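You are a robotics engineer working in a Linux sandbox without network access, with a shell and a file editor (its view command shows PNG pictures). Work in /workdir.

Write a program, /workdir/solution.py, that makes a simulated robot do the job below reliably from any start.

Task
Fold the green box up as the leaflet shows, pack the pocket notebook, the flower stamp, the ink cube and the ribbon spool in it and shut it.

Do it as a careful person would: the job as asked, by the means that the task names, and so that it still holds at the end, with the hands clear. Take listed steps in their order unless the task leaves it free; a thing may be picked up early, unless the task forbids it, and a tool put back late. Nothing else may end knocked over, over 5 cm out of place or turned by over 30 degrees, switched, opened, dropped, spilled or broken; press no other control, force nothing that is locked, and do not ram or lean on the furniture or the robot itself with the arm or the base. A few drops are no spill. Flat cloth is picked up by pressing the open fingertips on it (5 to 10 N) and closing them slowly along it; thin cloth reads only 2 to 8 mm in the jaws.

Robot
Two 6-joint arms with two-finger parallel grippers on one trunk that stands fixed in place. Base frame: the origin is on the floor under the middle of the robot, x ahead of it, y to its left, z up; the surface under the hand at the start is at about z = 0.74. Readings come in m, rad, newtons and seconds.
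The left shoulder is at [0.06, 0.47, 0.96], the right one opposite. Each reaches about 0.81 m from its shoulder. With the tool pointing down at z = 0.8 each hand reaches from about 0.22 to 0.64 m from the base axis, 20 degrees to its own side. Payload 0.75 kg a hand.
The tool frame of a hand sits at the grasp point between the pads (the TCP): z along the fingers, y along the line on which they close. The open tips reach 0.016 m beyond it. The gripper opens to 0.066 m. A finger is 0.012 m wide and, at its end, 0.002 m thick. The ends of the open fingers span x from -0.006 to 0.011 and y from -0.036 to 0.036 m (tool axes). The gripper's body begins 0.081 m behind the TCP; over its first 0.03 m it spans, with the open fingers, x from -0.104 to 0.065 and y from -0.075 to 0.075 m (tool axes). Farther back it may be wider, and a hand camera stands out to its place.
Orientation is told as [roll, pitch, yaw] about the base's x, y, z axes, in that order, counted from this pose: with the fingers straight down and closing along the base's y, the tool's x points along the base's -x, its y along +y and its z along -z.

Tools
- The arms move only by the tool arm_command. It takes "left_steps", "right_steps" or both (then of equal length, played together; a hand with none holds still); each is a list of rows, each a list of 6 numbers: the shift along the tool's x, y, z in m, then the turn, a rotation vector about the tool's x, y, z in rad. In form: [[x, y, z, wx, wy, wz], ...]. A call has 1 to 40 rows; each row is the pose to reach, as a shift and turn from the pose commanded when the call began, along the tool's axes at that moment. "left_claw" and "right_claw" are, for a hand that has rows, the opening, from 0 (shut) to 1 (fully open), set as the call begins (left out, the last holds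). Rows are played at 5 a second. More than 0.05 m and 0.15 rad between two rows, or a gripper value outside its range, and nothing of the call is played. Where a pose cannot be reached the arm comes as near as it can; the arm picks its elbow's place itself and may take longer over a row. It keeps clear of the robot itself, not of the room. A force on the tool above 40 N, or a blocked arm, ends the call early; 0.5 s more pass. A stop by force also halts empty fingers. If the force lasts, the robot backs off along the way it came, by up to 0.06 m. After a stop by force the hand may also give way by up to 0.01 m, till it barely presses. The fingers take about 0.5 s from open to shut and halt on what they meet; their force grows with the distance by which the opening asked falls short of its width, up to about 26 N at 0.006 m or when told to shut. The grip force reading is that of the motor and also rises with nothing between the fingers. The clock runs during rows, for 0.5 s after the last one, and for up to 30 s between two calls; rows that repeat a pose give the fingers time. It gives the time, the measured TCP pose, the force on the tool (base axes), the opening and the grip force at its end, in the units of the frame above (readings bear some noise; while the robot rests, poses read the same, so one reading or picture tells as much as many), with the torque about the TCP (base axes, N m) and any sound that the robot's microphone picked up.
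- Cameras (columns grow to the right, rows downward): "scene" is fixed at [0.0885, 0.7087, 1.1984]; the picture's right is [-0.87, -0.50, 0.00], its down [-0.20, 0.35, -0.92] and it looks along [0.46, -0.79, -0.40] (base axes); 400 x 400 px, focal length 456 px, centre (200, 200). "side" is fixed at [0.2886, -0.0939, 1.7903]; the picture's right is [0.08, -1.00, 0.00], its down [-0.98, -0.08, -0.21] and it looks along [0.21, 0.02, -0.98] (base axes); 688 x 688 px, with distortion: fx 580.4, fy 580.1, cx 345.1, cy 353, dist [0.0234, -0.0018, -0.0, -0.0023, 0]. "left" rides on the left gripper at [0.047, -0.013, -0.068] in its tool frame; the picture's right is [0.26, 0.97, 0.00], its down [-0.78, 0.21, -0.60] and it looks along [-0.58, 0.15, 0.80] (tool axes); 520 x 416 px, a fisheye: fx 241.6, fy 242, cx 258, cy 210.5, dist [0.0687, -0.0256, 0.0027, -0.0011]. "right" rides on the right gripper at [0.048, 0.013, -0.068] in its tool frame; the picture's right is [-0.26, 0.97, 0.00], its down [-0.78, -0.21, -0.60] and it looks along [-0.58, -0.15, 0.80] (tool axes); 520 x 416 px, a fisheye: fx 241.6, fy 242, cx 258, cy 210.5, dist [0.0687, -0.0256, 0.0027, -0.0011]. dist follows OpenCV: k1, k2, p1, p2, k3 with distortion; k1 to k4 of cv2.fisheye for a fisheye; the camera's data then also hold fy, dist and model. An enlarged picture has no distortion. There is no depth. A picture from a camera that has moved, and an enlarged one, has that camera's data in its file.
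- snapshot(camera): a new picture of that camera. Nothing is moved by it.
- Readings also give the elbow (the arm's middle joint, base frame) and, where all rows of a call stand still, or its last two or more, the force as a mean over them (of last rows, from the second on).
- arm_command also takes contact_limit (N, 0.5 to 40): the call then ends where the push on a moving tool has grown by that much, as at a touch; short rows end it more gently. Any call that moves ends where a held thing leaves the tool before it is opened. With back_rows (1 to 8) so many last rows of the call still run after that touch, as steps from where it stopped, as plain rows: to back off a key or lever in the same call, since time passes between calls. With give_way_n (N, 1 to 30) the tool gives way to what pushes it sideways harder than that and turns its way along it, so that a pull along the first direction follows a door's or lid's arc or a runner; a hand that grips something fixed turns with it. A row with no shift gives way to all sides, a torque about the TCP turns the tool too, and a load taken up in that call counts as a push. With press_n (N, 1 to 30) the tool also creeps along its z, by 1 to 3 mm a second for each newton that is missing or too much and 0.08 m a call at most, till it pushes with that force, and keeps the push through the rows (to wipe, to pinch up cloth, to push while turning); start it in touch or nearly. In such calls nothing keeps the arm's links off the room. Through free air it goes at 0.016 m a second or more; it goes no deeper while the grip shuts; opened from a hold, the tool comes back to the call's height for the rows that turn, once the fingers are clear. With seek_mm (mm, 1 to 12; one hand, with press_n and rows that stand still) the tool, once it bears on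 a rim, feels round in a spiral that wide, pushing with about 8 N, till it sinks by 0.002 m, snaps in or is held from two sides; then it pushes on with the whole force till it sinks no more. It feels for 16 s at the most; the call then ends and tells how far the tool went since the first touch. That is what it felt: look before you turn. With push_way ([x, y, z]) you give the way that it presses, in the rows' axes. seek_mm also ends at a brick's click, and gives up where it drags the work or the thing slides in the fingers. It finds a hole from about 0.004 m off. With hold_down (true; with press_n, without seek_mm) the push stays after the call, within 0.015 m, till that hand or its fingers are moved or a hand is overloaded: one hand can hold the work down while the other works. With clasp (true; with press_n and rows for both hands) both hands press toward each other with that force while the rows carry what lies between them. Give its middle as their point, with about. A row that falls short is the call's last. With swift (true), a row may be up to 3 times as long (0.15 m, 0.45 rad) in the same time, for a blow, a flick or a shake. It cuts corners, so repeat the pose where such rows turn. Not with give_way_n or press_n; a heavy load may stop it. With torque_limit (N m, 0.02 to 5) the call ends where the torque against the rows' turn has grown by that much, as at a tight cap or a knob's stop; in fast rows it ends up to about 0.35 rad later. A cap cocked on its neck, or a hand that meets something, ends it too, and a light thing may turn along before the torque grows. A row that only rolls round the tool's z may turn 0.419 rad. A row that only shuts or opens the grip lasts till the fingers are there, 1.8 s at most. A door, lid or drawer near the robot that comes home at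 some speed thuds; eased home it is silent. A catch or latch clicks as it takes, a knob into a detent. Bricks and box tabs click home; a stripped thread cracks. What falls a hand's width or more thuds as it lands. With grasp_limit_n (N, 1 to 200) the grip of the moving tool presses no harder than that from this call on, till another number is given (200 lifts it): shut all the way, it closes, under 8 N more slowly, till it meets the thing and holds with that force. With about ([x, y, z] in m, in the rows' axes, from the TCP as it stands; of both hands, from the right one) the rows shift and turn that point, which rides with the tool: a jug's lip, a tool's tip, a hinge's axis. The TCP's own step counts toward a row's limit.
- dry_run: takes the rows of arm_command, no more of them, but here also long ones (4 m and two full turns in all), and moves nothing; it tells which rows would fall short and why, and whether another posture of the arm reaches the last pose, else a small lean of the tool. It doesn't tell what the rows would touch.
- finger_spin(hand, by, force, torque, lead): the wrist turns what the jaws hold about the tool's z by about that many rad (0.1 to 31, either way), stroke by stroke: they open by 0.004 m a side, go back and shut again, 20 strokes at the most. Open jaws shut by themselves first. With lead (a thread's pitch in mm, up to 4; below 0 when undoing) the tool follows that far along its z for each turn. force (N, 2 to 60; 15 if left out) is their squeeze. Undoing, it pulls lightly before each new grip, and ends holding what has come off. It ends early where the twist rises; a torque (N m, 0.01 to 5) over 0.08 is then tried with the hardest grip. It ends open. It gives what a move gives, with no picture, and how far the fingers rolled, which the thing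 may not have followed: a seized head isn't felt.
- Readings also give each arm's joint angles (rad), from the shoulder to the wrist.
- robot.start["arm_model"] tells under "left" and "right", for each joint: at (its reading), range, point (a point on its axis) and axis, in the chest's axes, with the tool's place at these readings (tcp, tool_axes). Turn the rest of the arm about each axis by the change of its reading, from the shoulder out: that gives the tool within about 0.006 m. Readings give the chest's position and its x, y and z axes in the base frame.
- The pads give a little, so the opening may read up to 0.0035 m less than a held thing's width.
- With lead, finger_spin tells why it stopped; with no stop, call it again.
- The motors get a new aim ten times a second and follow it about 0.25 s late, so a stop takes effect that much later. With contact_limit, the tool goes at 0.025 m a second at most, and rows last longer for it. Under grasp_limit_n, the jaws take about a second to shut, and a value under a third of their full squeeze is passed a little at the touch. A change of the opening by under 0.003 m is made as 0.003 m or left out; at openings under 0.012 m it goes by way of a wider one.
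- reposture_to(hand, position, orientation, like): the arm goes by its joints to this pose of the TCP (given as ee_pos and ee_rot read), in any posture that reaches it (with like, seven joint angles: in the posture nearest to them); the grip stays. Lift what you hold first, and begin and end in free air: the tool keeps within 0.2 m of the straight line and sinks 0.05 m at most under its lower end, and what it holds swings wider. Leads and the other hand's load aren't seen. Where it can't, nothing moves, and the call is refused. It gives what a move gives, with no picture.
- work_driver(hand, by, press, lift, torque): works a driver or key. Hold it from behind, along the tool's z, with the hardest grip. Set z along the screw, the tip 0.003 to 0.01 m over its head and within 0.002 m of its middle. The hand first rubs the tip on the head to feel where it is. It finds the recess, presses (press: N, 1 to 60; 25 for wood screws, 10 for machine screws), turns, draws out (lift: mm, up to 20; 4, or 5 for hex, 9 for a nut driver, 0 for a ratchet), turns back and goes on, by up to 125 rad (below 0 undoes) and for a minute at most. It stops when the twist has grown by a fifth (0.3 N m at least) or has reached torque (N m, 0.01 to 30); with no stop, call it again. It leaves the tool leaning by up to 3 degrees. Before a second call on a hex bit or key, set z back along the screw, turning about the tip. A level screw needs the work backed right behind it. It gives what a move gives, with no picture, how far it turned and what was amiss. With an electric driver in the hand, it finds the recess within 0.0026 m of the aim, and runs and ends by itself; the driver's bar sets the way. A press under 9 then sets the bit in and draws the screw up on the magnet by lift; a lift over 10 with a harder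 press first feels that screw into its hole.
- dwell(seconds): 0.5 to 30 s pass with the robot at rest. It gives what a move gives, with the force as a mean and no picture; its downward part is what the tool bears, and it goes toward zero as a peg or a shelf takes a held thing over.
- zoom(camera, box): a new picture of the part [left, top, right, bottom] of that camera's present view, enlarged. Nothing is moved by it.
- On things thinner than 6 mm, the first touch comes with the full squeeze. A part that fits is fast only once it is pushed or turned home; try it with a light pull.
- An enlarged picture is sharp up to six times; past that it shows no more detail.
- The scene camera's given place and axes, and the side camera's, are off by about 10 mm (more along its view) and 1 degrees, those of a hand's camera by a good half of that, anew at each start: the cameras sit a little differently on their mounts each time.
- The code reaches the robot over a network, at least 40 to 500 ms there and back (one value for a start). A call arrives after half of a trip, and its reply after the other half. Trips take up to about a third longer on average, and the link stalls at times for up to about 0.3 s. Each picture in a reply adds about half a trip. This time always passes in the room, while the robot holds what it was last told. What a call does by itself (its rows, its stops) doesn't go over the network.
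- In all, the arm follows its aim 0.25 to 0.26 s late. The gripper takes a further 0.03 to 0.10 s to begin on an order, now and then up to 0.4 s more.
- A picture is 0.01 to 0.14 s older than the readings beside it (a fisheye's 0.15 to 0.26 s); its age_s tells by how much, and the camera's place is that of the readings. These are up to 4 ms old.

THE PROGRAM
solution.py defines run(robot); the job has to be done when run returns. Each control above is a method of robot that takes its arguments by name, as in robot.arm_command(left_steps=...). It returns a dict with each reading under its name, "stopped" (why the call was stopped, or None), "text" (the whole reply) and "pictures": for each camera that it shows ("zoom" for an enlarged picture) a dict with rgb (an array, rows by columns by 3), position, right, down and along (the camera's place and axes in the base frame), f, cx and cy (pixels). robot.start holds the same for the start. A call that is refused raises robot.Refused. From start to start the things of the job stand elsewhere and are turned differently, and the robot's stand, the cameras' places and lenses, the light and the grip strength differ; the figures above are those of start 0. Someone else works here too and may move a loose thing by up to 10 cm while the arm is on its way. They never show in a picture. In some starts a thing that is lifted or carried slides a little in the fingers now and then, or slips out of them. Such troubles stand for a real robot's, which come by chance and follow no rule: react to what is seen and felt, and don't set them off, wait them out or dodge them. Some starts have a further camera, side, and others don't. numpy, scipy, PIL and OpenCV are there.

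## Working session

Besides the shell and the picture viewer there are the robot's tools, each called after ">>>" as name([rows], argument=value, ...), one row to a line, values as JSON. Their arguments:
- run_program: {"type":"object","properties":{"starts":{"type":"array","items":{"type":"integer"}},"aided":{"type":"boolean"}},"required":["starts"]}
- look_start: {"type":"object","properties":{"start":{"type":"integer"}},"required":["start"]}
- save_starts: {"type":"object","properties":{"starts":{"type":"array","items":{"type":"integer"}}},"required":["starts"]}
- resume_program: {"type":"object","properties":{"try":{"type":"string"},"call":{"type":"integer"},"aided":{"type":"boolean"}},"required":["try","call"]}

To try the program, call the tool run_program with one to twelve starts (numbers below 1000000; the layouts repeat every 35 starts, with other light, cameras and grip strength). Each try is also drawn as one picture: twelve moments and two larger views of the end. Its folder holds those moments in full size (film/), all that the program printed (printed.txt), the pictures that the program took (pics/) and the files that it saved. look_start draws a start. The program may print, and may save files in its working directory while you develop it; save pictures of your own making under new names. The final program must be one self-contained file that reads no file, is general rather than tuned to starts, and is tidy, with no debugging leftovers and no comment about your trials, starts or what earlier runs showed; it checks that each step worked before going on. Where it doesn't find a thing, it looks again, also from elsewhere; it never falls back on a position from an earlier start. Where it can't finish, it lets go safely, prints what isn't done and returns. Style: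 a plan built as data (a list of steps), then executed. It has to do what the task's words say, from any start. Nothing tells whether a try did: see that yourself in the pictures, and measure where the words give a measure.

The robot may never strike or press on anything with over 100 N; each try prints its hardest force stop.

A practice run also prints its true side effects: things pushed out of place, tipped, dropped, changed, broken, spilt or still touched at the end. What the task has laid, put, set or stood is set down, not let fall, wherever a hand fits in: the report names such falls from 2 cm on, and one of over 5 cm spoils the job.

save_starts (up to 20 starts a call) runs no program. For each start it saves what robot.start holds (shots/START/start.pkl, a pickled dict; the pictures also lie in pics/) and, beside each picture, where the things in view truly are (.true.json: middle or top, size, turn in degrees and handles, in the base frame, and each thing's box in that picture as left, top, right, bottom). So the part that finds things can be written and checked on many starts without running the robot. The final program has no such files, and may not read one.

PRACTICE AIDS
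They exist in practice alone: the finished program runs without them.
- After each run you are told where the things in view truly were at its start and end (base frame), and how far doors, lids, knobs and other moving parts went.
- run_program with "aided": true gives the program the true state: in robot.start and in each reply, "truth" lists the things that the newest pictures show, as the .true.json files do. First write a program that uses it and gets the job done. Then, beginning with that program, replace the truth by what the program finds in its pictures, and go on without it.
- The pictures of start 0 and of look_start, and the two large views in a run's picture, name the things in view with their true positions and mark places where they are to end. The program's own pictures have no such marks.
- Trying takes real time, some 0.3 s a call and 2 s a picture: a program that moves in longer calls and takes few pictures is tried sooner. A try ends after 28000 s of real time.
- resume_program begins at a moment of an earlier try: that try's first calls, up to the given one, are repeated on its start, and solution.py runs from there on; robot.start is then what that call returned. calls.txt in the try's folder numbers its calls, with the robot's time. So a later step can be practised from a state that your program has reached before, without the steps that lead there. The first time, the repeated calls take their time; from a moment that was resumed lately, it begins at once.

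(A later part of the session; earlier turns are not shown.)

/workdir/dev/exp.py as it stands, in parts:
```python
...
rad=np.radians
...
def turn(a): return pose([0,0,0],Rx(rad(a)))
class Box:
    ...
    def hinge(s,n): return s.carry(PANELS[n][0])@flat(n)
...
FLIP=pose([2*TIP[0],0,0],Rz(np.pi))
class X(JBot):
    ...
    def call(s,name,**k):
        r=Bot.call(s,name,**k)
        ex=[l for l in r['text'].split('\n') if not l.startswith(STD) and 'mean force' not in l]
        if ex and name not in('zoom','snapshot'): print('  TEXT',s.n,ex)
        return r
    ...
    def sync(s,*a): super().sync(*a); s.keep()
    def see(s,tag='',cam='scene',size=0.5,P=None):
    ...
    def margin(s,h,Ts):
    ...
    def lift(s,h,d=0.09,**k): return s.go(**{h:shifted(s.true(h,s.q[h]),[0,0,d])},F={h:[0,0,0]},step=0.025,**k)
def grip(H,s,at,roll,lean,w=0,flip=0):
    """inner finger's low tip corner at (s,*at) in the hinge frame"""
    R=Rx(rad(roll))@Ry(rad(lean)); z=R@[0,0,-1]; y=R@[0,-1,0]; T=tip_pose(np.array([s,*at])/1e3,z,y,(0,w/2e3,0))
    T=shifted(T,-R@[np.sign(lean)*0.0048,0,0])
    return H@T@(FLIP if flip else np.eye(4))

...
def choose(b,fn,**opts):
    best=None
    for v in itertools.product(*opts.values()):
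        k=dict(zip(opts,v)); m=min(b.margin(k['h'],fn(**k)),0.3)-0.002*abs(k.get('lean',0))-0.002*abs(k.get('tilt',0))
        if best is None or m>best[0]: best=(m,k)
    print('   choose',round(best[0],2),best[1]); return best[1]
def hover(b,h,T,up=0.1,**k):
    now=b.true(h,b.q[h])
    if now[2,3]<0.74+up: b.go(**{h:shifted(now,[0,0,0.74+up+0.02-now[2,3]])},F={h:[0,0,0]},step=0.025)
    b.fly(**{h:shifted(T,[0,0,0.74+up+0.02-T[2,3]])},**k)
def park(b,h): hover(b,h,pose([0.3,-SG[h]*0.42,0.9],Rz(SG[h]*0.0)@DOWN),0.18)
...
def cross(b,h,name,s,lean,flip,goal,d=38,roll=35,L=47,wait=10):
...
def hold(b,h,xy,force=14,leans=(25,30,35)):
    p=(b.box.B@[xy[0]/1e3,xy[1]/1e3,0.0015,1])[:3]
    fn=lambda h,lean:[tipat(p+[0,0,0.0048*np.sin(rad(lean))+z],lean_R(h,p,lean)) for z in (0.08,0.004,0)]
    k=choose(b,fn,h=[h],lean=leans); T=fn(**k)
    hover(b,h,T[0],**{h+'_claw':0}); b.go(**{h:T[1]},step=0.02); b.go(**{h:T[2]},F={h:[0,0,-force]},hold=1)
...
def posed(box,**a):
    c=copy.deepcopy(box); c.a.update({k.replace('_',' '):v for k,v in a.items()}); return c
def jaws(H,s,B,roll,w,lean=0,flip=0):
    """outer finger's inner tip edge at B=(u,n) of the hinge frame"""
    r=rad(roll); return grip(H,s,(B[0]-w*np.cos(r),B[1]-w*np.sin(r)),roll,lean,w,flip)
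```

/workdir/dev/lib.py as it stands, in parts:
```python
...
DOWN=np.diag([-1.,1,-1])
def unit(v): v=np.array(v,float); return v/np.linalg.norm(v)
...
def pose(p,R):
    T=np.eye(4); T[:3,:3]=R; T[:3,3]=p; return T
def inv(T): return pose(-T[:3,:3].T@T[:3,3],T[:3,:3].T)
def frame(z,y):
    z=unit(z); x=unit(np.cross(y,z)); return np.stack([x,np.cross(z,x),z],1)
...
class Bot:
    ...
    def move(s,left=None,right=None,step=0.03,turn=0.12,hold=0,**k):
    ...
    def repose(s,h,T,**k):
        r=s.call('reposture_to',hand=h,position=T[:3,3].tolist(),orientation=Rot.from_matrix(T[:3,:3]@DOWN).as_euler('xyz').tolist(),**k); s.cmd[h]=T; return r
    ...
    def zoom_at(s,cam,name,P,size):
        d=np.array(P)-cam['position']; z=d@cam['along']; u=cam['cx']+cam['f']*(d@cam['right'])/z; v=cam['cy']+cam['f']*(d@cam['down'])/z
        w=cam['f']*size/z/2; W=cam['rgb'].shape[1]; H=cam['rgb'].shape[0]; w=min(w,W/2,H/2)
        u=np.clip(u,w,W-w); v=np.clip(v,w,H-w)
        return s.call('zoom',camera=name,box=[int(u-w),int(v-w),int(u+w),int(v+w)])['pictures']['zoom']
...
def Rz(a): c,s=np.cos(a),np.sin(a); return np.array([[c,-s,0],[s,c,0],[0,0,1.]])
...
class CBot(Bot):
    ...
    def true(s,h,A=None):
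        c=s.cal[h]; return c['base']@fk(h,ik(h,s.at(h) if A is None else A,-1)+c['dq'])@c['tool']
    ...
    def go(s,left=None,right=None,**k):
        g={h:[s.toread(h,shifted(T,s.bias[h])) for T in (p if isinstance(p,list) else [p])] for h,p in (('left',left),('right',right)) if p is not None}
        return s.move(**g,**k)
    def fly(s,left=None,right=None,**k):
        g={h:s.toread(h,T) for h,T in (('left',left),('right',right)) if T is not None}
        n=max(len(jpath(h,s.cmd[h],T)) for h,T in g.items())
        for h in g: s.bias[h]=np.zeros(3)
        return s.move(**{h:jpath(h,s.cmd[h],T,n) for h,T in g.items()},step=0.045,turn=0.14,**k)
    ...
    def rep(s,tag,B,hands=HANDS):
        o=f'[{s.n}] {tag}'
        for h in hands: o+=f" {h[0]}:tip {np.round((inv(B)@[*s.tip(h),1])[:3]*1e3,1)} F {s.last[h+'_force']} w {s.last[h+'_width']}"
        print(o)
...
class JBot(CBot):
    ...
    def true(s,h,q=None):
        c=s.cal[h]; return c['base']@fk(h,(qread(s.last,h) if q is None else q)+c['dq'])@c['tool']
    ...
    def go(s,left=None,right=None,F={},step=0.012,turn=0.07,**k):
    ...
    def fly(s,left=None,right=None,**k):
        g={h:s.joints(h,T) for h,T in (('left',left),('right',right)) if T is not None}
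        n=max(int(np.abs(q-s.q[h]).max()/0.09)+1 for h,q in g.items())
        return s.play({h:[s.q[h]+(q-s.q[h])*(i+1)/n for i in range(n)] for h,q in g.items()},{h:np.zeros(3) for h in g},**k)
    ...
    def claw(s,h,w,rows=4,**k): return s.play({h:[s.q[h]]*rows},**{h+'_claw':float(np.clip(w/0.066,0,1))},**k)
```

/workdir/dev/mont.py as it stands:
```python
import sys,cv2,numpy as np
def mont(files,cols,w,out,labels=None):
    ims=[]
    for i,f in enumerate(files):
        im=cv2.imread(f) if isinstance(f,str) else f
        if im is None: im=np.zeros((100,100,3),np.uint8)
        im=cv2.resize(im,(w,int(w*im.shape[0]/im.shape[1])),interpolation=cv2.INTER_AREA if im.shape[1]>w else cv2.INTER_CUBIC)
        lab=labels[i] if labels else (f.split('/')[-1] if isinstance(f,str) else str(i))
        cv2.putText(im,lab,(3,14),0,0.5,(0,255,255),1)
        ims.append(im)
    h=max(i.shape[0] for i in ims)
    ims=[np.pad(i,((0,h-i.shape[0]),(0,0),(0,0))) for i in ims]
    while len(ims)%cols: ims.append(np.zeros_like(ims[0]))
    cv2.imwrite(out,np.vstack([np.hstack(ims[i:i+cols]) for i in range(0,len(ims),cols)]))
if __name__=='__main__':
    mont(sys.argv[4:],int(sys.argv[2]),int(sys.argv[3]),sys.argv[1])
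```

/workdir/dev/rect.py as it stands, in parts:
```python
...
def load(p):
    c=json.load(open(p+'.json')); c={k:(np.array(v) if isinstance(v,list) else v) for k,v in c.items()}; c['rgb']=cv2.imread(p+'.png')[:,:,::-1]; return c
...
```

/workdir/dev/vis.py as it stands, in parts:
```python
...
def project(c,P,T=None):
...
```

>>> resume_program(try="023_start0", call=162, aided=true)

```text
start 0: the program crashed; ended at 334 s after 0 calls; force stops 0; side effects: kit box inner is still touched; picture: runs/029_start0/film.png
truly, at the start (base frame, m): green box middle [0.487, -0.109, 0.741], turned -1.0 degrees; pocket notebook middle [0.627, 0.297, 0.748], turned -35.0 degrees; green box inside top [0.487, -0.107, 0.743], turned -1.0 degrees; flower stamp middle [0.43, 0.277, 0.75], turned 10.0 degrees; ink cube middle [0.37, -0.438, 0.75], turned -88.0 degrees; ribbon spool middle [0.558, -0.429, 0.749], turned -169.0 degrees; green box left front ear middle [0.376, -0.215, 0.741], turned to -0.0 degrees (shut 90.0, open 0.0); green box left side middle [0.377, -0.108, 0.741], turned to 0.0 degrees (shut 90.0, open 0.0); green box front wall middle [0.486, -0.214, 0.741], turned to -0.0 degrees (shut 90.0, open 0.0); green box wall top middle [0.486, -0.241, 0.741], turned to -0.0 degrees (shut 90.0, open 0.0); green box inner wall middle [0.485, -0.268, 0.741], turned to 0.0 degrees (shut 90.0, open 0.0); green box left lid wing middle [0.39, 0.101, 0.741], turned to 0.0 degrees (shut 90.0, open 0.0); green box left back ear middle [0.379, -0.003, 0.741], turned to 0.0 degrees (shut 90.0, open 0.0); green box back wall middle [0.489, -0.004, 0.741], turned to -0.0 degrees (shut 90.0, open 0.0); green box right front ear middle [0.596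, -0.218, 0.741], turned to -0.0 degrees (shut 90.0, open 0.0); green box lid middle [0.49, 0.096, 0.741], turned to 0.0 degrees (shut 90.0, open 0.0)
truly, at the end (base frame, m): green box middle [0.444, -0.081, 0.742], turned -8.0 degrees; pocket notebook middle [0.627, 0.297, 0.748], turned -35.0 degrees; green box inside top [0.444, -0.079, 0.743], turned -8.0 degrees; flower stamp middle [0.43, 0.277, 0.75], turned 10.0 degrees; ink cube middle [0.37, -0.438, 0.75], turned -88.0 degrees; ribbon spool middle [0.558, -0.429, 0.749], turned -169.0 degrees; green box inner wall middle [0.426, -0.216, 0.77], turned to 72.7 degrees (shut 90.0, open 0.0); green box wall top middle [0.426, -0.212, 0.746], turned to 12.0 degrees (shut 90.0, open 0.0); green box front wall middle [0.43, -0.185, 0.744], turned to 3.8 degrees (shut 90.0, open 0.0); green box right front ear middle [0.501, -0.172, 0.775], turned to 81.2 degrees (shut 90.0, open 0.0); green box left front ear middle [0.37, -0.154, 0.772], turned to 81.0 degrees (shut 90.0, open 0.0); green box right side middle [0.539, -0.094, 0.763], turned to 66.9 degrees (shut 90.0, open 0.0); green box left side middle [0.353, -0.069, 0.765], turned to 76.6 degrees (shut 90.0, open 0.0); green box right back ear middle [0.526, -0.009, 0.773], turned to 81.4 degrees (shut 90.0, open 0.0); green box left back ear middle [0.39, 0.009, 0.771], turned to 82.4 degrees (shut 90.0, open 0.0); green box back wall middle [0.458, 0.023, 0.742], turned to -0.0 degrees (shut 90.0, open 0.0)
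truly, parts that move: green box left front ear turns from 90 (shut) to 0 (open) degrees: -0 at the start, -0 to 81.7 on the way, 81 at the end; green box left side turns from 90 (shut) to 0 (open) degrees: 0 at the start, 0 to 76.8 on the way, 76.6 at the end; green box front wall turns from 90 (shut) to 0 (open) degrees: -0 at the start, -0.3 to 3.8 on the way, 3.8 at the end; green box wall top turns from 90 (shut) to 0 (open) degrees: -0 at the start, -0.2 to 12 on the way, 12 at the end; green box inner wall turns from 90 (shut) to 0 (open) degrees: 0 at the start, 0 to 72.7 on the way, 72.7 at the end; green box left lid wing turns from 90 (shut) to 0 (open) degrees: 0 at the start, 0 to 0.4 on the way, 0.4 at the end; green box left back ear turns from 90 (shut) to 0 (open) degrees: 0 at the start, 0 to 83.2 on the way, 82.4 at the end; green box back wall turns from 90 (shut) to 0 (open) degrees: -0 at the start, -0 to 0.1 on the way, -0 at the end
[[-0.9999 -0.0118  0.     -0.0056]
 [-0.0003  0.0227 -0.9997  0.0498]
 [ 0.0117 -0.9997 -0.0227  0.0032]
 [ 0.      0.      0.      1.    ]]
Traceback (most recent call last):
  File "solution.py", line 10, in run
    b.go(right=[P(*(a0+(a1-a0)*t)) for t in np.linspace(0,1,6)[1:]]); b.see('bent'); b.call('dwell',seconds=10); b.see()
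    ~~~~^^^^^^^^^^^^^^^^^^^^^^^^^^^^^^^^^^^^^^^^^^^^^^^^^^^^^^^^^^^^
  File "/workdir/dev/lib.py", line 171, in go
    for h in goals: Q[h]+=[s.joints(h,blend(prev[h],nx[h],(j+1)/n)) for j in range(n)]
                           ~~~~~~~~^^^^^^^^^^^^^^^^^^^^^^^^^^^^^^^^
  File "/workdir/dev/lib.py", line 151, in joints
    assert (q>LO).all() and (q<HI).all(),('limits',h,q)
           ^^^^^^^^^^^^^^^^^^^^^^^^^^^^^
AssertionError: ('limits', 'right', array([ 0.8218,  1.273 ,  0.5301, -0.4488,  2.0433, -2.1842]))
```

```bash
cd /workdir; cat > solution.py <<'E'
import sys
sys.path.insert(0,'/workdir/dev')
from exp import *
def run(robot):
    b=X(robot,resume=(23,162)); h='right'; s,lean,flip=-10,0,1
    G=inv(b.box.hinge('inner wall')@turn(b.box.a['inner wall']))@b.true(h,b.q[h])
    def P(fw,wt,iw):
        c=posed(b.box,front_wall=fw,wall_top=wt,inner_wall=iw); return c.hinge('inner wall')@turn(iw)@G
    b.box.B=pose([0.40,-0.10,0.7414],Rz(rad(-5))); b.go(right=P(3.8,12,72.7),step=0.006); b.see('moved')
    a0=np.array([3.8,12,72.7]); a1=np.array([8,52,72.])
    b.go(right=[P(*(a0+(a1-a0)*t)) for t in np.linspace(0,1,6)[1:]]); b.see('bent'); b.call('dwell',seconds=10); b.see()
    a2=np.array([38,38,50.])
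    b.go(right=[P(*(a1+(a2-a1)*t)) for t in np.linspace(0,1,6)[1:]]); b.see('raised'); b.call('dwell',seconds=10); b.see()
    a3=np.array([22,30,48.])
    b.go(right=[P(*(a2+(a3-a2)*t)) for t in np.linspace(0,1,4)[1:]]); b.claw(h,0.03); b.lift(h,0.06); b.see('free',cam=['side','scene'])
    park(b,h); b.see()
    hold(b,'left',(0,40),leans=(25,30,35,40)); b.see('held')
E
python3 - <<'E'
import sys; sys.path.insert(0,'dev')
from exp import *
class R: start=pickle.load(open('shots/0/start.pkl','rb'))
b=X(R,resume=(23,162)); h='right'
G=inv(b.box.hinge('inner wall')@turn(b.box.a['inner wall']))@b.true(h,b.q[h])
b.box.B=pose([0.40,-0.10,0.7414],Rz(rad(-5)))
for a in ((8,52,72),(38,38,50)):
    c=posed(b.box,front_wall=a[0],wall_top=a[1],inner_wall=a[2]); print(b.margin(h,[c.hinge('inner wall')@turn(a[2])@G]))
E
```

```text
0.26689002597110933
0.3673327258034882
```

>>> resume_program(try="023_start0", call=162, aided=true)

```text
start 0: the program ran to its end; ended at 382 s after 22 calls; force stops 0; side effects: kit box is still touched; picture: runs/030_start0/film.png
truly, at the start (base frame, m): green box middle [0.487, -0.109, 0.741], turned -1.0 degrees; pocket notebook middle [0.627, 0.297, 0.748], turned -35.0 degrees; green box inside top [0.487, -0.107, 0.743], turned -1.0 degrees; flower stamp middle [0.43, 0.277, 0.75], turned 10.0 degrees; ink cube middle [0.37, -0.438, 0.75], turned -88.0 degrees; ribbon spool middle [0.558, -0.429, 0.749], turned -169.0 degrees; green box left front ear middle [0.376, -0.215, 0.741], turned to -0.0 degrees (shut 90.0, open 0.0); green box left side middle [0.377, -0.108, 0.741], turned to 0.0 degrees (shut 90.0, open 0.0); green box front wall middle [0.486, -0.214, 0.741], turned to -0.0 degrees (shut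 90.0, open 0.0); green box wall top middle [0.486, -0.241, 0.741], turned to -0.0 degrees (shut 90.0, open 0.0); green box inner wall middle [0.485, -0.268, 0.741], turned to 0.0 degrees (shut 90.0, open 0.0); green box left lid wing middle [0.39, 0.101, 0.741], turned to 0.0 degrees (shut 90.0, open 0.0); green box left back ear middle [0.379, -0.003, 0.741], turned to 0.0 degrees (shut 90.0, open 0.0); green box back wall middle [0.489, -0.004, 0.741], turned to -0.0 degrees (shut 90.0, open 0.0); green box right front ear middle [0.596, -0.218, 0.741], turned to -0.0 degrees (shut 90.0, open 0.0); green box lid middle [0.49, 0.096, 0.741], turned to 0.0 degrees (shut 90.0, open 0.0)
truly, at the end (base frame, m): green box middle [0.404, -0.074, 0.741], turned -6.0 degrees; pocket notebook middle [0.627, 0.297, 0.748], turned -35.0 degrees; green box inside top [0.404, -0.073, 0.743], turned -6.0 degrees; flower stamp middle [0.43, 0.277, 0.75], turned 10.0 degrees; ink cube middle [0.37, -0.438, 0.75], turned -88.0 degrees; ribbon spool middle [0.558, -0.429, 0.749], turned -169.0 degrees; green box back wall middle [0.414, 0.03, 0.741], turned to 0.1 degrees (shut 90.0, open 0.0); green box left back ear middle [0.346, 0.014, 0.77], turned to 82.3 degrees (shut 90.0, open 0.0); green box right back ear middle [0.483, 0.0, 0.773], turned to 81.3 degrees (shut 90.0, open 0.0); green box left side middle [0.312, -0.065, 0.764], turned to 76.6 degrees (shut 90.0, open 0.0); green box right side middle [0.499, -0.084, 0.763], turned to 66.9 degrees (shut 90.0, open 0.0); green box left front ear middle [0.332, -0.15, 0.771], turned to 80.9 degrees (shut 90.0, open 0.0); green box right front ear middle [0.465, -0.163, 0.774], turned to 81.1 degrees (shut 90.0, open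 0.0); green box front wall middle [0.393, -0.179, 0.742], turned to 0.6 degrees (shut 90.0, open 0.0); green box lid middle [0.424, 0.13, 0.742], turned to -0.1 degrees (shut 90.0, open 0.0); green box wall top middle [0.391, -0.206, 0.742], turned to 1.3 degrees (shut 90.0, open 0.0)
truly, parts that move: green box left front ear turns from 90 (shut) to 0 (open) degrees: -0 at the start, -0 to 81 on the way, 80.9 at the end; green box left side turns from 90 (shut) to 0 (open) degrees: 0 at the start, 0 to 76.6 on the way, 76.6 at the end; green box front wall turns from 90 (shut) to 0 (open) degrees: -0 at the start, -0 to 8 on the way, 0.6 at the end; green box wall top turns from 90 (shut) to 0 (open) degrees: -0 at the start, -0 to 12 on the way, 1.3 at the end; green box inner wall turns from 90 (shut) to 0 (open) degrees: 0 at the start, 0 to 113.7 on the way, 66.8 at the end; green box left lid wing turns from 90 (shut) to 0 (open) degrees: 0 at the start, 0 to 0.3 on the way, 0.3 at the end; green box left back ear turns from 90 (shut) to 0 (open) degrees: 0 at the start, 0 to 82.4 on the way, 82.3 at the end; green box back wall turns from 90 (shut) to 0 (open) degrees: -0 at the start, -0 to 3.6 on the way, 0.1 at the end
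   [164] moved [0.404, -0.098, 0.742] -6.0 tilt 0 {'iw': 73.5, 'wt': 10.4, 'fw': 4.4, 'rfe': 81.2, 'lfe': 81.0, 'rs': 66.9, 'ls': 76.6, 'rbe': 81.4, 'lbe': 82.4}
   [166] bent [0.403, -0.095, 0.742] -6.2 tilt 1 {'iw': 113.4, 'fw': 8.0, 'wt': 10.1, 'rfe': 81.2, 'lfe': 81.0, 'rs': 66.9, 'ls': 76.6, 'rbe': 81.4, 'lbe': 82.4}
   [168]  [0.404, -0.095, 0.743] -6.2 tilt 1 {'iw': 113.7, 'fw': 8.0, 'wt': 10.1, 'rfe': 81.2, 'lfe': 81.0, 'rs': 66.9, 'ls': 76.6, 'rbe': 81.4, 'lbe': 82.3}
   [170] raised [0.404, -0.082, 0.753] -6.1 tilt 6 {'iw': 106.0, 'fw': 7.4, 'wt': 7.4, 'rfe': 81.2, 'lfe': 81.0, 'rs': 66.9, 'ls': 76.6, 'rbe': 81.4, 'lbe': 82.3, 'bw': 3.6}
   [172]  [0.404, -0.082, 0.754] -6.0 tilt 7 {'iw': 105.3, 'fw': 7.3, 'wt': 7.3, 'rfe': 81.2, 'lfe': 81.0, 'rs': 66.9, 'ls': 76.6, 'rbe': 81.3, 'lbe': 82.3, 'bw': 3.6}
   [177] free [0.404, -0.074, 0.741] -5.8 tilt 0 {'iw': 66.8, 'rfe': 81.1, 'wt': 1.3, 'lfe': 80.9, 'rs': 66.9, 'ls': 76.6, 'rbe': 81.3, 'lbe': 82.3}
   [180]  [0.404, -0.074, 0.741] -5.8 tilt 0 {'iw': 66.8, 'wt': 1.3, 'lfe': 80.9, 'rfe': 81.1, 'ls': 76.6}
   choose 0.25 {'h': 'left', 'lean': 25}
   [184] held [0.404, -0.074, 0.741] -5.7 tilt 0 {'lbe': 82.3, 'rbe': 81.3, 'ls': 76.6, 'rs': 66.9, 'lfe': 80.9, 'rfe': 81.1, 'wt': 1.3}
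```

```bash
cd /workdir; cat > solution.py <<'E'
import sys
sys.path.insert(0,'/workdir/dev')
from exp import *
def run(robot):
    b=X(robot,resume=(30,184)); h='right'; s,lean,flip=0,0,1
    def P(fw,wt,iw,r=32):
        c=posed(b.box,front_wall=fw,wall_top=wt,inner_wall=iw); return grip(c.hinge('inner wall'),s,(r*np.cos(rad(iw)),r*np.sin(rad(iw))),iw-90,lean,0,flip)
    hover(b,h,P(1,1,67,70),right_claw=0.4); b.go(right=[P(1,1,67,65),P(1,1,67)]); b.claw(h,0,4,grasp_limit_n=200); b.see('grip')
    a0=np.array([1,1,67]); a1=np.array([60,2,55.])
    b.go(right=[P(*(a0+(a1-a0)*t)) for t in np.linspace(0,1,8)[1:]]); b.see('raised'); b.rep('',b.box.B); b.call('dwell',seconds=6); b.see()
    a3=np.array([35,2,62.])
    b.go(right=[P(*(a1+(a3-a1)*t)) for t in np.linspace(0,1,4)[1:]]); b.claw(h,0.03); b.lift(h,0.05); b.see('free',cam=['side','scene'])
    H=b.box.hinge('front wall'); J=lambda B,roll,w: jaws(H,s,B,roll,w,lean,flip)
    b.go(right=[J((78,46),-45,66),J((38,6),-45,66)],right_claw=1); b.see('hook')
    b.go(right=[J((38*np.cos(t)+1.5*np.sin(t),38*np.sin(t)-1.5*np.cos(t)),-45,66) for t in rad(np.linspace(12,91,10))]); b.see('up'); b.rep('',H)
    for A,zB in (((-36,75),38),((-26.5,65),38),((-29,50),38),((-28,38),34),((-22,27),26),((-14,19),19),((-9,15),15)):
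        d=np.array(A)-(1,zB); w=np.hypot(*d); roll=-np.degrees(np.arctan2(d[1],-d[0]))
        b.go(right=J((1,zB),roll,w),right_claw=w/66,hold=1); b.see(f'{A} w {b.last["right_width"]} g {b.last["right_gripper_force"]} F {b.last["right_force"]}')
    b.claw(h,0,4); b.see(f'squeeze w {b.last["right_width"]}'); b.claw(h,0.02); b.lift(h,0.07); b.see('free',cam=['side','scene'])
E
```

```text
(no output)
```

>>> resume_program(try="030_start0", call=184, aided=true)

```text
start 0: the program crashed; ended at 408 s after 13 calls; force stops 0; side effects: kit box is still touched; picture: runs/031_start0/film.png
truly, at the start (base frame, m): green box middle [0.487, -0.109, 0.741], turned -1.0 degrees; pocket notebook middle [0.627, 0.297, 0.748], turned -35.0 degrees; green box inside top [0.487, -0.107, 0.743], turned -1.0 degrees; flower stamp middle [0.43, 0.277, 0.75], turned 10.0 degrees; ink cube middle [0.37, -0.438, 0.75], turned -88.0 degrees; ribbon spool middle [0.558, -0.429, 0.749], turned -169.0 degrees; green box left front ear middle [0.376, -0.215, 0.741], turned to -0.0 degrees (shut 90.0, open 0.0); green box left side middle [0.377, -0.108, 0.741], turned to 0.0 degrees (shut 90.0, open 0.0); green box front wall middle [0.486, -0.214, 0.741], turned to -0.0 degrees (shut 90.0, open 0.0); green box wall top middle [0.486, -0.241, 0.741], turned to -0.0 degrees (shut 90.0, open 0.0); green box inner wall middle [0.485, -0.268, 0.741], turned to 0.0 degrees (shut 90.0, open 0.0); green box left lid wing middle [0.39, 0.101, 0.741], turned to 0.0 degrees (shut 90.0, open 0.0); green box left back ear middle [0.379, -0.003, 0.741], turned to 0.0 degrees (shut 90.0, open 0.0); green box back wall middle [0.489, -0.004, 0.741], turned to -0.0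 degrees (shut 90.0, open 0.0); green box right front ear middle [0.596, -0.218, 0.741], turned to -0.0 degrees (shut 90.0, open 0.0); green box lid middle [0.49, 0.096, 0.741], turned to 0.0 degrees (shut 90.0, open 0.0)
truly, at the end (base frame, m): green box middle [0.407, -0.074, 0.741], turned -5.0 degrees; pocket notebook middle [0.627, 0.297, 0.748], turned -35.0 degrees; green box inside top [0.408, -0.073, 0.743], turned -5.0 degrees; flower stamp middle [0.43, 0.277, 0.75], turned 10.0 degrees; ink cube middle [0.37, -0.438, 0.75], turned -88.0 degrees; ribbon spool middle [0.558, -0.429, 0.749], turned -169.0 degrees; green box back wall middle [0.417, 0.031, 0.741], turned to 0.1 degrees (shut 90.0, open 0.0); green box left back ear middle [0.348, 0.013, 0.77], turned to 82.3 degrees (shut 90.0, open 0.0); green box right back ear middle [0.486, 0.001, 0.773], turned to 81.3 degrees (shut 90.0, open 0.0); green box inner wall middle [0.396, -0.205, 0.786], turned to 64.1 degrees (shut 90.0, open 0.0); green box left side middle [0.316, -0.066, 0.764], turned to 76.6 degrees (shut 90.0, open 0.0); green box right side middle [0.503, -0.083, 0.763], turned to 67.0 degrees (shut 90.0, open 0.0); green box wall top middle [0.396, -0.202, 0.762], turned to 1.4 degrees (shut 90.0, open 0.0); green box front wall middle [0.399, -0.177, 0.751], turned to 23.4 degrees (shut 90.0, open 0.0); green box left front ear middle [0.337, -0.151, 0.771], turned to 80.9 degrees (shut 90.0, open 0.0); green box right front ear middle [0.469, -0.163, 0.774], turned to 81.1 degrees (shut 90.0, open 0.0)
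truly, parts that move: green box left front ear turns from 90 (shut) to 0 (open) degrees: -0 at the start, -0 to 81 on the way, 80.9 at the end; green box left side turns from 90 (shut) to 0 (open) degrees: 0 at the start, 0 to 76.6 on the way, 76.6 at the end; green box front wall turns from 90 (shut) to 0 (open) degrees: -0 at the start, -0 to 45.8 on the way, 23.4 at the end; green box wall top turns from 90 (shut) to 0 (open) degrees: -0 at the start, -0 to 12 on the way, 1.4 at the end; green box inner wall turns from 90 (shut) to 0 (open) degrees: 0 at the start, 0 to 113.7 on the way, 64.1 at the end; green box left lid wing turns from 90 (shut) to 0 (open) degrees: 0 at the start, 0 to 0.3 on the way, 0.3 at the end; green box left back ear turns from 90 (shut) to 0 (open) degrees: 0 at the start, 0 to 82.4 on the way, 82.3 at the end; green box back wall turns from 90 (shut) to 0 (open) degrees: -0 at the start, -0 to 3.6 on the way, 0.1 at the end
   [188] grip [0.404, -0.074, 0.741] -5.6 tilt 0 {'iw': 67.2, 'lbe': 82.3, 'rbe': 81.3, 'lfe': 80.9, 'ls': 76.6, 'rfe': 81.1, 'rs': 66.9}
   [190] raised [0.408, -0.074, 0.743] -4.9 tilt 1 {'iw': 68.0, 'wt': 2.4, 'bw': 1.4, 'fw': 45.0, 'lbe': 82.3, 'lfe': 80.9, 'rbe': 81.3, 'rfe': 81.1, 'ls': 76.6, 'rs': 66.9}
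[190]  l:tip [-0.6 41.3  2.8] F [2.3, -1.0, 20.5] w 0.0 r:tip [   0.5 -103.3   71.5] F [-9.7, -13.6, -3.5] w 0.002
   [192]  [0.408, -0.074, 0.743] -4.9 tilt 1 {'iw': 67.8, 'wt': 2.4, 'bw': 1.2, 'fw': 45.8, 'lbe': 82.3, 'lfe': 80.9, 'rbe': 81.3, 'rfe': 81.1, 'ls': 76.6, 'rs': 66.9}
   [197] free [0.407, -0.074, 0.741] -5.0 tilt 0 {'lbe': 82.3, 'rbe': 81.3, 'iw': 64.1, 'ls': 76.6, 'rs': 67.0, 'wt': 1.4, 'fw': 23.4, 'lfe': 80.9, 'rfe': 81.1}
Traceback (most recent call last):
  File "solution.py", line 14, in run
    b.go(right=[J((78,46),-45,66),J((38,6),-45,66)],right_claw=1); b.see('hook')
    ~~~~^^^^^^^^^^^^^^^^^^^^^^^^^^^^^^^^^^^^^^^^^^^^^^^^^^^^^^^^^
  File "/workdir/dev/lib.py", line 171, in go
    for h in goals: Q[h]+=[s.joints(h,blend(prev[h],nx[h],(j+1)/n)) for j in range(n)]
                           ~~~~~~~~^^^^^^^^^^^^^^^^^^^^^^^^^^^^^^^^
  File "/workdir/dev/lib.py", line 151, in joints
    assert (q>LO).all() and (q<HI).all(),('limits',h,q)
           ^^^^^^^^^^^^^^^^^^^^^^^^^^^^^
AssertionError: ('limits', 'right', array([0.4349, 0.3295, 2.0389, 0.8221, 0.6716, 3.1234]))
```

```bash
cd /workdir; cat > solution.py <<'E'
import sys
sys.path.insert(0,'/workdir/dev')
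from exp import *
def run(robot):
    b=X(robot,resume=(31,197)); h='right'; s,lean=0,0
    H=b.box.hinge('front wall')
    k=choose(b,lambda h,flip:[jaws(H,s,B,r,w,0,flip) for B,r,w in (((78,46),-45,66),((38,6),-45,66),((0,38),-45,66),((0,15),0,10))],h=[h],flip=(0,1))
    J=lambda B,roll,w: jaws(H,s,B,roll,w,lean,k['flip'])
    b.lift(h,0.06); b.fly(right=J((98,66),-45,66),right_claw=1)
    b.go(right=[J((78,46),-45,66),J((38,6),-45,66)],right_claw=1); b.see('hook')
    b.go(right=[J((38*np.cos(t)+1.5*np.sin(t),38*np.sin(t)-1.5*np.cos(t)),-45,66) for t in rad(np.linspace(12,91,10))]); b.see('up'); b.rep('',H)
    for A,zB in (((-36,75),38),((-26.5,65),38),((-29,50),38),((-28,38),34),((-22,27),26),((-14,19),19),((-9,15),15)):
        d=np.array(A)-(1,zB); w=np.hypot(*d); roll=-np.degrees(np.arctan2(d[1],-d[0]))
        b.go(right=J((1,zB),roll,w),right_claw=w/66,hold=1); b.see(f'{A} w {b.last["right_width"]} g {b.last["right_gripper_force"]} F {b.last["right_force"]}')
    b.claw(h,0,4); b.see(f'squeeze w {b.last["right_width"]}'); b.claw(h,0.02); b.lift(h,0.07); b.see('free',cam=['side','scene'])
E
```

```text
(no output)
```

>>> resume_program(try="031_start0", call=197, aided=true)

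```text
start 0: the program ran to its end; ended at 437 s after 26 calls; force stops 2, the hardest at 47 N; side effects: kit box is still touched; picture: runs/032_start0/film.png
truly, at the start (base frame, m): green box middle [0.487, -0.109, 0.741], turned -1.0 degrees; pocket notebook middle [0.627, 0.297, 0.748], turned -35.0 degrees; green box inside top [0.487, -0.107, 0.743], turned -1.0 degrees; flower stamp middle [0.43, 0.277, 0.75], turned 10.0 degrees; ink cube middle [0.37, -0.438, 0.75], turned -88.0 degrees; ribbon spool middle [0.558, -0.429, 0.749], turned -169.0 degrees; green box left front ear middle [0.376, -0.215, 0.741], turned to -0.0 degrees (shut 90.0, open 0.0); green box left side middle [0.377, -0.108, 0.741], turned to 0.0 degrees (shut 90.0, open 0.0); green box front wall middle [0.486, -0.214, 0.741], turned to -0.0 degrees (shut 90.0, open 0.0); green box wall top middle [0.486, -0.241, 0.741], turned to -0.0 degrees (shut 90.0, open 0.0); green box inner wall middle [0.485, -0.268, 0.741], turned to 0.0 degrees (shut 90.0, open 0.0); green box left lid wing middle [0.39, 0.101, 0.741], turned to 0.0 degrees (shut 90.0, open 0.0); green box left back ear middle [0.379, -0.003, 0.741], turned to 0.0 degrees (shut 90.0, open 0.0); green box back wall middle [0.489, -0.004, 0.741], turned to -0.0 degrees (shut 90.0, open 0.0); green box right front ear middle [0.596, -0.218, 0.741], turned to -0.0 degrees (shut 90.0, open 0.0); green box lid middle [0.49, 0.096, 0.741], turned to 0.0 degrees (shut 90.0, open 0.0)
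truly, at the end (base frame, m): green box middle [0.415, -0.071, 0.741], turned -4.0 degrees; pocket notebook middle [0.627, 0.297, 0.748], turned -35.0 degrees; green box inside top [0.415, -0.069, 0.743], turned -4.0 degrees; flower stamp middle [0.43, 0.277, 0.75], turned 10.0 degrees; ink cube middle [0.37, -0.438, 0.75], turned -88.0 degrees; ribbon spool middle [0.558, -0.429, 0.749], turned -169.0 degrees; green box back wall middle [0.421, 0.034, 0.741], turned to 0.0 degrees (shut 90.0, open 0.0); green box left back ear middle [0.354, 0.015, 0.77], turned to 82.3 degrees (shut 90.0, open 0.0); green box right back ear middle [0.486, 0.007, 0.77], turned to 81.3 degrees (shut 90.0, open 0.0); green box inner wall middle [0.408, -0.173, 0.804], turned to 67.2 degrees (shut 90.0, open 0.0); green box left side middle [0.323, -0.065, 0.765], turned to 76.9 degrees (shut 90.0, open 0.0); green box right side middle [0.506, -0.077, 0.765], turned to 77.3 degrees (shut 90.0, open 0.0); green box wall top middle [0.408, -0.183, 0.782], turned to 1.5 degrees (shut 90.0, open 0.0); green box right front ear middle [0.473, -0.157, 0.771], turned to 82.2 degrees (shut 90.0, open 0.0); green box front wall middle [0.409, -0.167, 0.76], turned to 52.4 degrees (shut 90.0, open 0.0); green box left front ear middle [0.346, -0.149, 0.771], turned to 81.9 degrees (shut 90.0, open 0.0)
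truly, parts that move: green box left front ear turns from 90 (shut) to 0 (open) degrees: -0 at the start, -0 to 104.5 on the way, 81.9 at the end; green box left side turns from 90 (shut) to 0 (open) degrees: 0 at the start, 0 to 77.5 on the way, 76.9 at the end; green box front wall turns from 90 (shut) to 0 (open) degrees: -0 at the start, -0 to 93.3 on the way, 52.4 at the end; green box wall top turns from 90 (shut) to 0 (open) degrees: -0 at the start, -0 to 12.7 on the way, 1.5 at the end; green box inner wall turns from 90 (shut) to 0 (open) degrees: 0 at the start, 0 to 81.9 on the way, 67.2 at the end; green box left lid wing turns from 90 (shut) to 0 (open) degrees: 0 at the start, 0 to 0 on the way, 0 at the end; green box left back ear turns from 90 (shut) to 0 (open) degrees: 0 at the start, 0 to 82.3 on the way, 82.3 at the end; green box back wall turns from 90 (shut) to 0 (open) degrees: -0 at the start, -0 to 1.4 on the way, 0 at the end
5) w 0.0522 g 0.4 F [1.5, -0.3, 4.1] [0.407, -0.074, 0.741] -4.9 tilt 0 {'iw': 62.7, 'fw': 87.5, 'rfe': 95.9, 'lbe': 82.3, 'lfe': 88.8, 'rbe': 81.3, 'ls': 75.1, 'rs': 67.5}
   [207] (-26.5, 65) w 0.0384 g 1.4 F [1.3, -0.6, 3.4] [0.407, -0.074, 0.741] -5.0 tilt 0 {'iw': 65.0, 'fw': 89.2, 'rfe': 98.8, 'lbe': 82.3, 'lfe': 90.7, 'rbe': 81.3, 'ls': 75.3, 'rs': 68.7}
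   [209] (-29, 50) w 0.0322 g 0.1 F [-12.2, -11.6, 15.7] [0.407, -0.074, 0.741] -4.7 tilt 0 {'wt': 8.8, 'iw': 68.4, 'fw': 92.2, 'rfe': 108.5, 'lbe': 82.3, 'lfe': 97.4, 'rbe': 81.3, 'ls': 76.6, 'rs': 72.5}
   [211] (-28, 38) w 0.0278 g 0.0 F [-17.8, -17.0, 27.4] [0.408, -0.074, 0.741] -4.9 tilt 0 {'iw': 69.1, 'wt': 12.7, 'fw': 92.6, 'rfe': 111.4, 'lbe': 82.3, 'rbe': 81.3, 'lfe': 99.8, 'ls': 77.3, 'rs': 74.5}
  TEXT 212 ['stopped in row 3 (right hand): the force on the tool passed its limit at 40 N (the readings are from after the stop) (hand on the other arm); the commanded pose is now the measured one']
STOPPED stopped in row 3 (right hand): the force on the tool passed its limit at 40 N (the readings are from after the stop) (hand on the other arm); the commanded pose is now the measured one
   [213] (-22, 27) w 0.0236 g 1.7 F [5.9, 5.3, 4.5] [0.409, -0.073, 0.741] -4.6 tilt 0 {'iw': 77.0, 'wt': 5.1, 'fw': 93.3, 'rfe': 110.0, 'lbe': 82.3, 'rbe': 81.3, 'lfe': 104.5, 'ls': 77.4, 'rs': 75.4}
   [215] (-14, 19) w 0.0154 g 0.0 F [-15.8, -17.0, 30.8] [0.414, -0.071, 0.741] -3.6 tilt 0 {'iw': 79.7, 'wt': 4.1, 'fw': 92.5, 'rfe': 103.4, 'lbe': 82.3, 'rbe': 81.3, 'lfe': 100.2, 'ls': 77.1, 'rs': 76.6}
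  TEXT 216 ['stopped in row 2 (right hand): the force on the tool passed its limit at 47 N (the readings are from after the stop) (hand on the other arm); the commanded pose is now the measured one']
STOPPED stopped in row 2 (right hand): the force on the tool passed its limit at 47 N (the readings are from after the stop) (hand on the other arm); the commanded pose is now the measured one
   [217] (-9, 15) w 0.012 g 3.3 F [-3.1, -2.3, 6.8] [0.414, -0.071, 0.741] -3.6 tilt 0 {'wt': 7.0, 'iw': 77.9, 'fw': 92.6, 'rfe': 103.3, 'lbe': 82.3, 'rbe': 81.3, 'lfe': 101.1, 'ls': 77.5, 'rs': 77.3}
   [219] squeeze w 0.0 [0.414, -0.071, 0.741] -3.7 tilt 0 {'iw': 81.9, 'wt': 5.1, 'fw': 88.5, 'rfe': 93.3, 'lbe': 82.3, 'rbe': 81.3, 'lfe': 94.3, 'ls': 77.2, 'rs': 77.3}
   [223] free [0.415, -0.071, 0.741] -3.7 tilt 0 {'lbe': 82.3, 'rbe': 81.3, 'iw': 67.2, 'ls': 76.9, 'rs': 77.3, 'wt': 1.5, 'rfe': 82.2, 'fw': 52.4, 'lfe': 81.9}
```

```bash
cd /workdir; cat > solution.py <<'E'
import sys
sys.path.insert(0,'/workdir/dev')
from exp import *
from vis import project
def run(robot):
    b=X(robot); h='right'
    b.sync('left',pose([0.3,0.45,0.98],DOWN))
    for i,(y,w) in enumerate((([0,1,0],0.066),([0,1,0],0.0),([0,0,1],0.0))):
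        z=unit([0.6,0.8,0]); yy=np.cross([0,0,1],z) if y[1] else np.array(y,float)
        T=pose([0.40,-0.02,1.0],frame(z,yy))
        if b.margin(h,[T])<b.margin(h,[T@FLIP]): T=T@FLIP
        b.sync(h,T); b.claw(h,w); T=b.true(h)
        c=b.zoom_at(b.cams['side'],'side',T[:3,3]-0.11*T[:3,2],0.32); im=cv2.resize(np.ascontiguousarray(c['rgb'][:,:,::-1]),(800,800)); k=800/c['rgb'].shape[0]
        im=(255*(im/255.)**0.55).astype(np.uint8)
        ax=1 if y[1] else 0
        tip=None
        for a in range(-120,121,20):
            for zz in range(-240,21,20):
                p=np.zeros(3); p[ax]=a/1e3; p[2]=zz/1e3; u=project(c,(T[:3,:3]@p+T[:3,3])[None])[0]*k
                cv2.circle(im,(int(u[0]),int(u[1])),2,(0,0,255) if a%100 and zz%100 else (0,255,0),-1)
                if a==120 or zz==20: cv2.putText(im,str(zz if a==120 else a),(int(u[0]),int(u[1])),0,0.4,(255,0,0))
        cv2.imwrite(f'hand{i}.png',im); print(T)
E
```

```text
(no output)
```

>>> run_program(starts=[0], aided=true)

```text
start 0: the program crashed; ended at 2 s after 1 calls; force stops 0; side effects: none; picture: runs/033_start0/film.png
truly, at the start (base frame, m): green box middle [0.487, -0.109, 0.741], turned -1.0 degrees; pocket notebook middle [0.627, 0.297, 0.748], turned -35.0 degrees; green box inside top [0.487, -0.107, 0.743], turned -1.0 degrees; flower stamp middle [0.43, 0.277, 0.75], turned 10.0 degrees; ink cube middle [0.37, -0.438, 0.75], turned -88.0 degrees; ribbon spool middle [0.558, -0.429, 0.749], turned -169.0 degrees; green box left front ear middle [0.376, -0.215, 0.741], turned to -0.0 degrees (shut 90.0, open 0.0); green box left side middle [0.377, -0.108, 0.741], turned to 0.0 degrees (shut 90.0, open 0.0); green box front wall middle [0.486, -0.214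, 0.741], turned to -0.0 degrees (shut 90.0, open 0.0); green box wall top middle [0.486, -0.241, 0.741], turned to -0.0 degrees (shut 90.0, open 0.0); green box inner wall middle [0.485, -0.268, 0.741], turned to 0.0 degrees (shut 90.0, open 0.0); green box left lid wing middle [0.39, 0.101, 0.741], turned to 0.0 degrees (shut 90.0, open 0.0); green box left back ear middle [0.379, -0.003, 0.741], turned to 0.0 degrees (shut 90.0, open 0.0); green box back wall middle [0.489, -0.004, 0.741], turned to -0.0 degrees (shut 90.0, open 0.0); green box right front ear middle [0.596, -0.218, 0.741], turned to -0.0 degrees (shut 90.0, open 0.0); green box lid middle [0.49, 0.096, 0.741], turned to 0.0 degrees (shut 90.0, open 0.0)
truly, at the end (base frame, m): green box middle [0.487, -0.109, 0.741], turned -1.0 degrees; pocket notebook middle [0.627, 0.297, 0.748], turned -35.0 degrees; green box inside top [0.487, -0.107, 0.743], turned -1.0 degrees; flower stamp middle [0.43, 0.277, 0.75], turned 10.0 degrees; ink cube middle [0.37, -0.438, 0.75], turned -88.0 degrees; ribbon spool middle [0.558, -0.429, 0.749], turned -169.0 degrees; green box left front ear middle [0.376, -0.215, 0.741], turned to -0.0 degrees (shut 90.0, open 0.0); green box left side middle [0.377, -0.108, 0.741], turned to 0.0 degrees (shut 90.0, open 0.0); green box front wall middle [0.486, -0.214, 0.741], turned to -0.0 degrees (shut 90.0, open 0.0); green box wall top middle [0.486, -0.241, 0.741], turned to -0.0 degrees (shut 90.0, open 0.0); green box inner wall middle [0.485, -0.268, 0.741], turned to 0.0 degrees (shut 90.0, open 0.0); green box left back ear middle [0.379, -0.003, 0.741], turned to 0.0 degrees (shut 90.0, open 0.0); green box back wall middle [0.489, -0.004, 0.741], turned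 to -0.0 degrees (shut 90.0, open 0.0); green box right front ear middle [0.596, -0.218, 0.741], turned to -0.0 degrees (shut 90.0, open 0.0); green box right side middle [0.597, -0.111, 0.741], turned to 0.0 degrees (shut 90.0, open 0.0); green box lid flap middle [0.491, 0.192, 0.741], turned to 0.0 degrees (shut 90.0, open 0.0)
truly, parts that move: green box left front ear turns from 90 (shut) to 0 (open) degrees: -0 at the start, -0 to -0 on the way, -0 at the end; green box left side turns from 90 (shut) to 0 (open) degrees: 0 at the start, 0 to 0 on the way, 0 at the end; green box front wall turns from 90 (shut) to 0 (open) degrees: -0 at the start, -0 to -0 on the way, -0 at the end; green box wall top turns from 90 (shut) to 0 (open) degrees: -0 at the start, -0 to -0 on the way, -0 at the end; green box inner wall turns from 90 (shut) to 0 (open) degrees: 0 at the start, 0 to 0 on the way, 0 at the end; green box left lid wing turns from 90 (shut) to 0 (open) degrees: 0 at the start, 0 to 0 on the way, 0 at the end; green box left back ear turns from 90 (shut) to 0 (open) degrees: 0 at the start, 0 to 0 on the way, 0 at the end; green box back wall turns from 90 (shut) to 0 (open) degrees: -0 at the start, -0 to -0 on the way, -0 at the end
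Traceback (most recent call last):
  File "solution.py", line 12, in run
    b.sync(h,T); b.claw(h,w); T=b.true(h)
    ~~~~~~^^^^^
  File "/workdir/dev/exp.py", line 36, in sync
    def sync(s,*a): super().sync(*a); s.keep()
                    ~~~~~~~~~~~~^^^^
  File "/workdir/dev/lib.py", line 154, in sync
    q=s.joints(h,T); s.repose(h,fk(h,q-SAG*grav(h,q))); s.q[h]=q; s.dir[h]=np.zeros(6); s.trim[h]=np.zeros(6); s.F[h]=np.zeros(3)
  File "/workdir/dev/lib.py", line 151, in joints
    assert (q>LO).all() and (q<HI).all(),('limits',h,q)
           ^^^^^^^^^^^^^^^^^^^^^^^^^^^^^
AssertionError: ('limits', 'right', array([0.8964, 0.3709, 2.0394, 3.1456, 0.8629, 0.0878]))
```

```bash
cd /workdir; python3 - <<'E'
s=open('solution.py').read()
s=s.replace("""        if b.margin(h,[T])<b.margin(h,[T@FLIP]): T=T@FLIP
        b.sync(h,T); b.claw(h,w); T=b.true(h)
""","""        b.repose(h,T); b.move(right=T,right_claw=w/0.066,hold=3); T=b.true(h)
""").replace("[0.40,-0.02,1.0]","[0.46,0.04,1.05]").replace("frame(z,yy)","frame(z,yy)")
open('solution.py','w').write(s)
E
```

```text
(no output)
```

>>> run_program(starts=[0], aided=true)

```text
start 0: the program ran to its end; ended at 13 s after 10 calls; force stops 0; side effects: none; picture: runs/034_start0/film.png
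truly, at the start (base frame, m): green box middle [0.487, -0.109, 0.741], turned -1.0 degrees; pocket notebook middle [0.627, 0.297, 0.748], turned -35.0 degrees; green box inside top [0.487, -0.107, 0.743], turned -1.0 degrees; flower stamp middle [0.43, 0.277, 0.75], turned 10.0 degrees; ink cube middle [0.37, -0.438, 0.75], turned -88.0 degrees; ribbon spool middle [0.558, -0.429, 0.749], turned -169.0 degrees; green box left front ear middle [0.376, -0.215, 0.741], turned to -0.0 degrees (shut 90.0, open 0.0); green box left side middle [0.377, -0.108, 0.741], turned to 0.0 degrees (shut 90.0, open 0.0); green box front wall middle [0.486, -0.214, 0.741], turned to -0.0 degrees (shut 90.0, open 0.0); green box wall top middle [0.486, -0.241, 0.741], turned to -0.0 degrees (shut 90.0, open 0.0); green box inner wall middle [0.485, -0.268, 0.741], turned to 0.0 degrees (shut 90.0, open 0.0); green box left lid wing middle [0.39, 0.101, 0.741], turned to 0.0 degrees (shut 90.0, open 0.0); green box left back ear middle [0.379, -0.003, 0.741], turned to 0.0 degrees (shut 90.0, open 0.0); green box back wall middle [0.489, -0.004, 0.741], turned to -0.0 degrees (shut 90.0, open 0.0); green box right front ear middle [0.596, -0.218, 0.741], turned to -0.0 degrees (shut 90.0, open 0.0); green box lid middle [0.49, 0.096, 0.741], turned to 0.0 degrees (shut 90.0, open 0.0)
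truly, at the end (base frame, m): green box middle [0.487, -0.109, 0.741], turned -1.0 degrees; pocket notebook middle [0.627, 0.297, 0.748], turned -35.0 degrees; green box inside top [0.487, -0.107, 0.743], turned -1.0 degrees; flower stamp middle [0.43, 0.277, 0.75], turned 10.0 degrees; ink cube middle [0.37, -0.438, 0.75], turned -88.0 degrees; ribbon spool middle [0.558, -0.429, 0.749], turned -169.0 degrees; green box lid middle [0.49, 0.096, 0.741], turned to 0.0 degrees (shut 90.0, open 0.0); green box back wall middle [0.489, -0.004, 0.741], turned to -0.0 degrees (shut 90.0, open 0.0); green box left lid wing middle [0.39, 0.101, 0.741], turned to 0.0 degrees (shut 90.0, open 0.0); green box left back ear middle [0.379, -0.003, 0.741], turned to 0.0 degrees (shut 90.0, open 0.0); green box lid flap middle [0.491, 0.192, 0.741], turned to 0.0 degrees (shut 90.0, open 0.0); green box right lid wing middle [0.59, 0.098, 0.741], turned to 0.0 degrees (shut 90.0, open 0.0); green box right back ear middle [0.599, -0.006, 0.741], turned to 0.0 degrees (shut 90.0, open 0.0); green box left side middle [0.377, -0.108, 0.741], turned to 0.0 degrees (shut 90.0, open 0.0); green box right side middle [0.597, -0.111, 0.741], turned to 0.0 degrees (shut 90.0, open 0.0); green box front wall middle [0.486, -0.214, 0.741], turned to -0.0 degrees (shut 90.0, open 0.0)
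truly, parts that move: green box left front ear turns from 90 (shut) to 0 (open) degrees: -0 at the start, -0 to -0 on the way, -0 at the end; green box left side turns from 90 (shut) to 0 (open) degrees: 0 at the start, 0 to 0 on the way, 0 at the end; green box front wall turns from 90 (shut) to 0 (open) degrees: -0 at the start, -0 to -0 on the way, -0 at the end; green box wall top turns from 90 (shut) to 0 (open) degrees: -0 at the start, -0 to -0 on the way, -0 at the end; green box inner wall turns from 90 (shut) to 0 (open) degrees: 0 at the start, 0 to 0 on the way, 0 at the end; green box left lid wing turns from 90 (shut) to 0 (open) degrees: 0 at the start, 0 to 0 on the way, 0 at the end; green box left back ear turns from 90 (shut) to 0 (open) degrees: 0 at the start, 0 to 0 on the way, 0 at the end; green box back wall turns from 90 (shut) to 0 (open) degrees: -0 at the start, -0 to -0 on the way, -0 at the end
[[ 0.0758 -0.8108  0.5804  0.4486]
 [-0.0542  0.5779  0.8143  0.0488]
 [-0.9957 -0.0932 -0.0001  1.0447]
 [ 0.      0.      0.      1.    ]]
[[ 0.0809 -0.8096  0.5814  0.4487]
 [-0.0578  0.5785  0.8136  0.0485]
 [-0.995  -0.0994 -0.      1.0433]
 [ 0.      0.      0.      1.    ]]
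[[-0.8105 -0.0811  0.58    0.4483]
 [ 0.5771  0.0579  0.8146  0.049 ]
 [-0.0996  0.995  -0.0001  1.0422]
 [ 0.      0.      0.      1.    ]]
```

```bash
cd /workdir; python3 dev/mont.py dev/m.png 3 660 runs/034_start0/hand?.png
```

```text
(no output)
```

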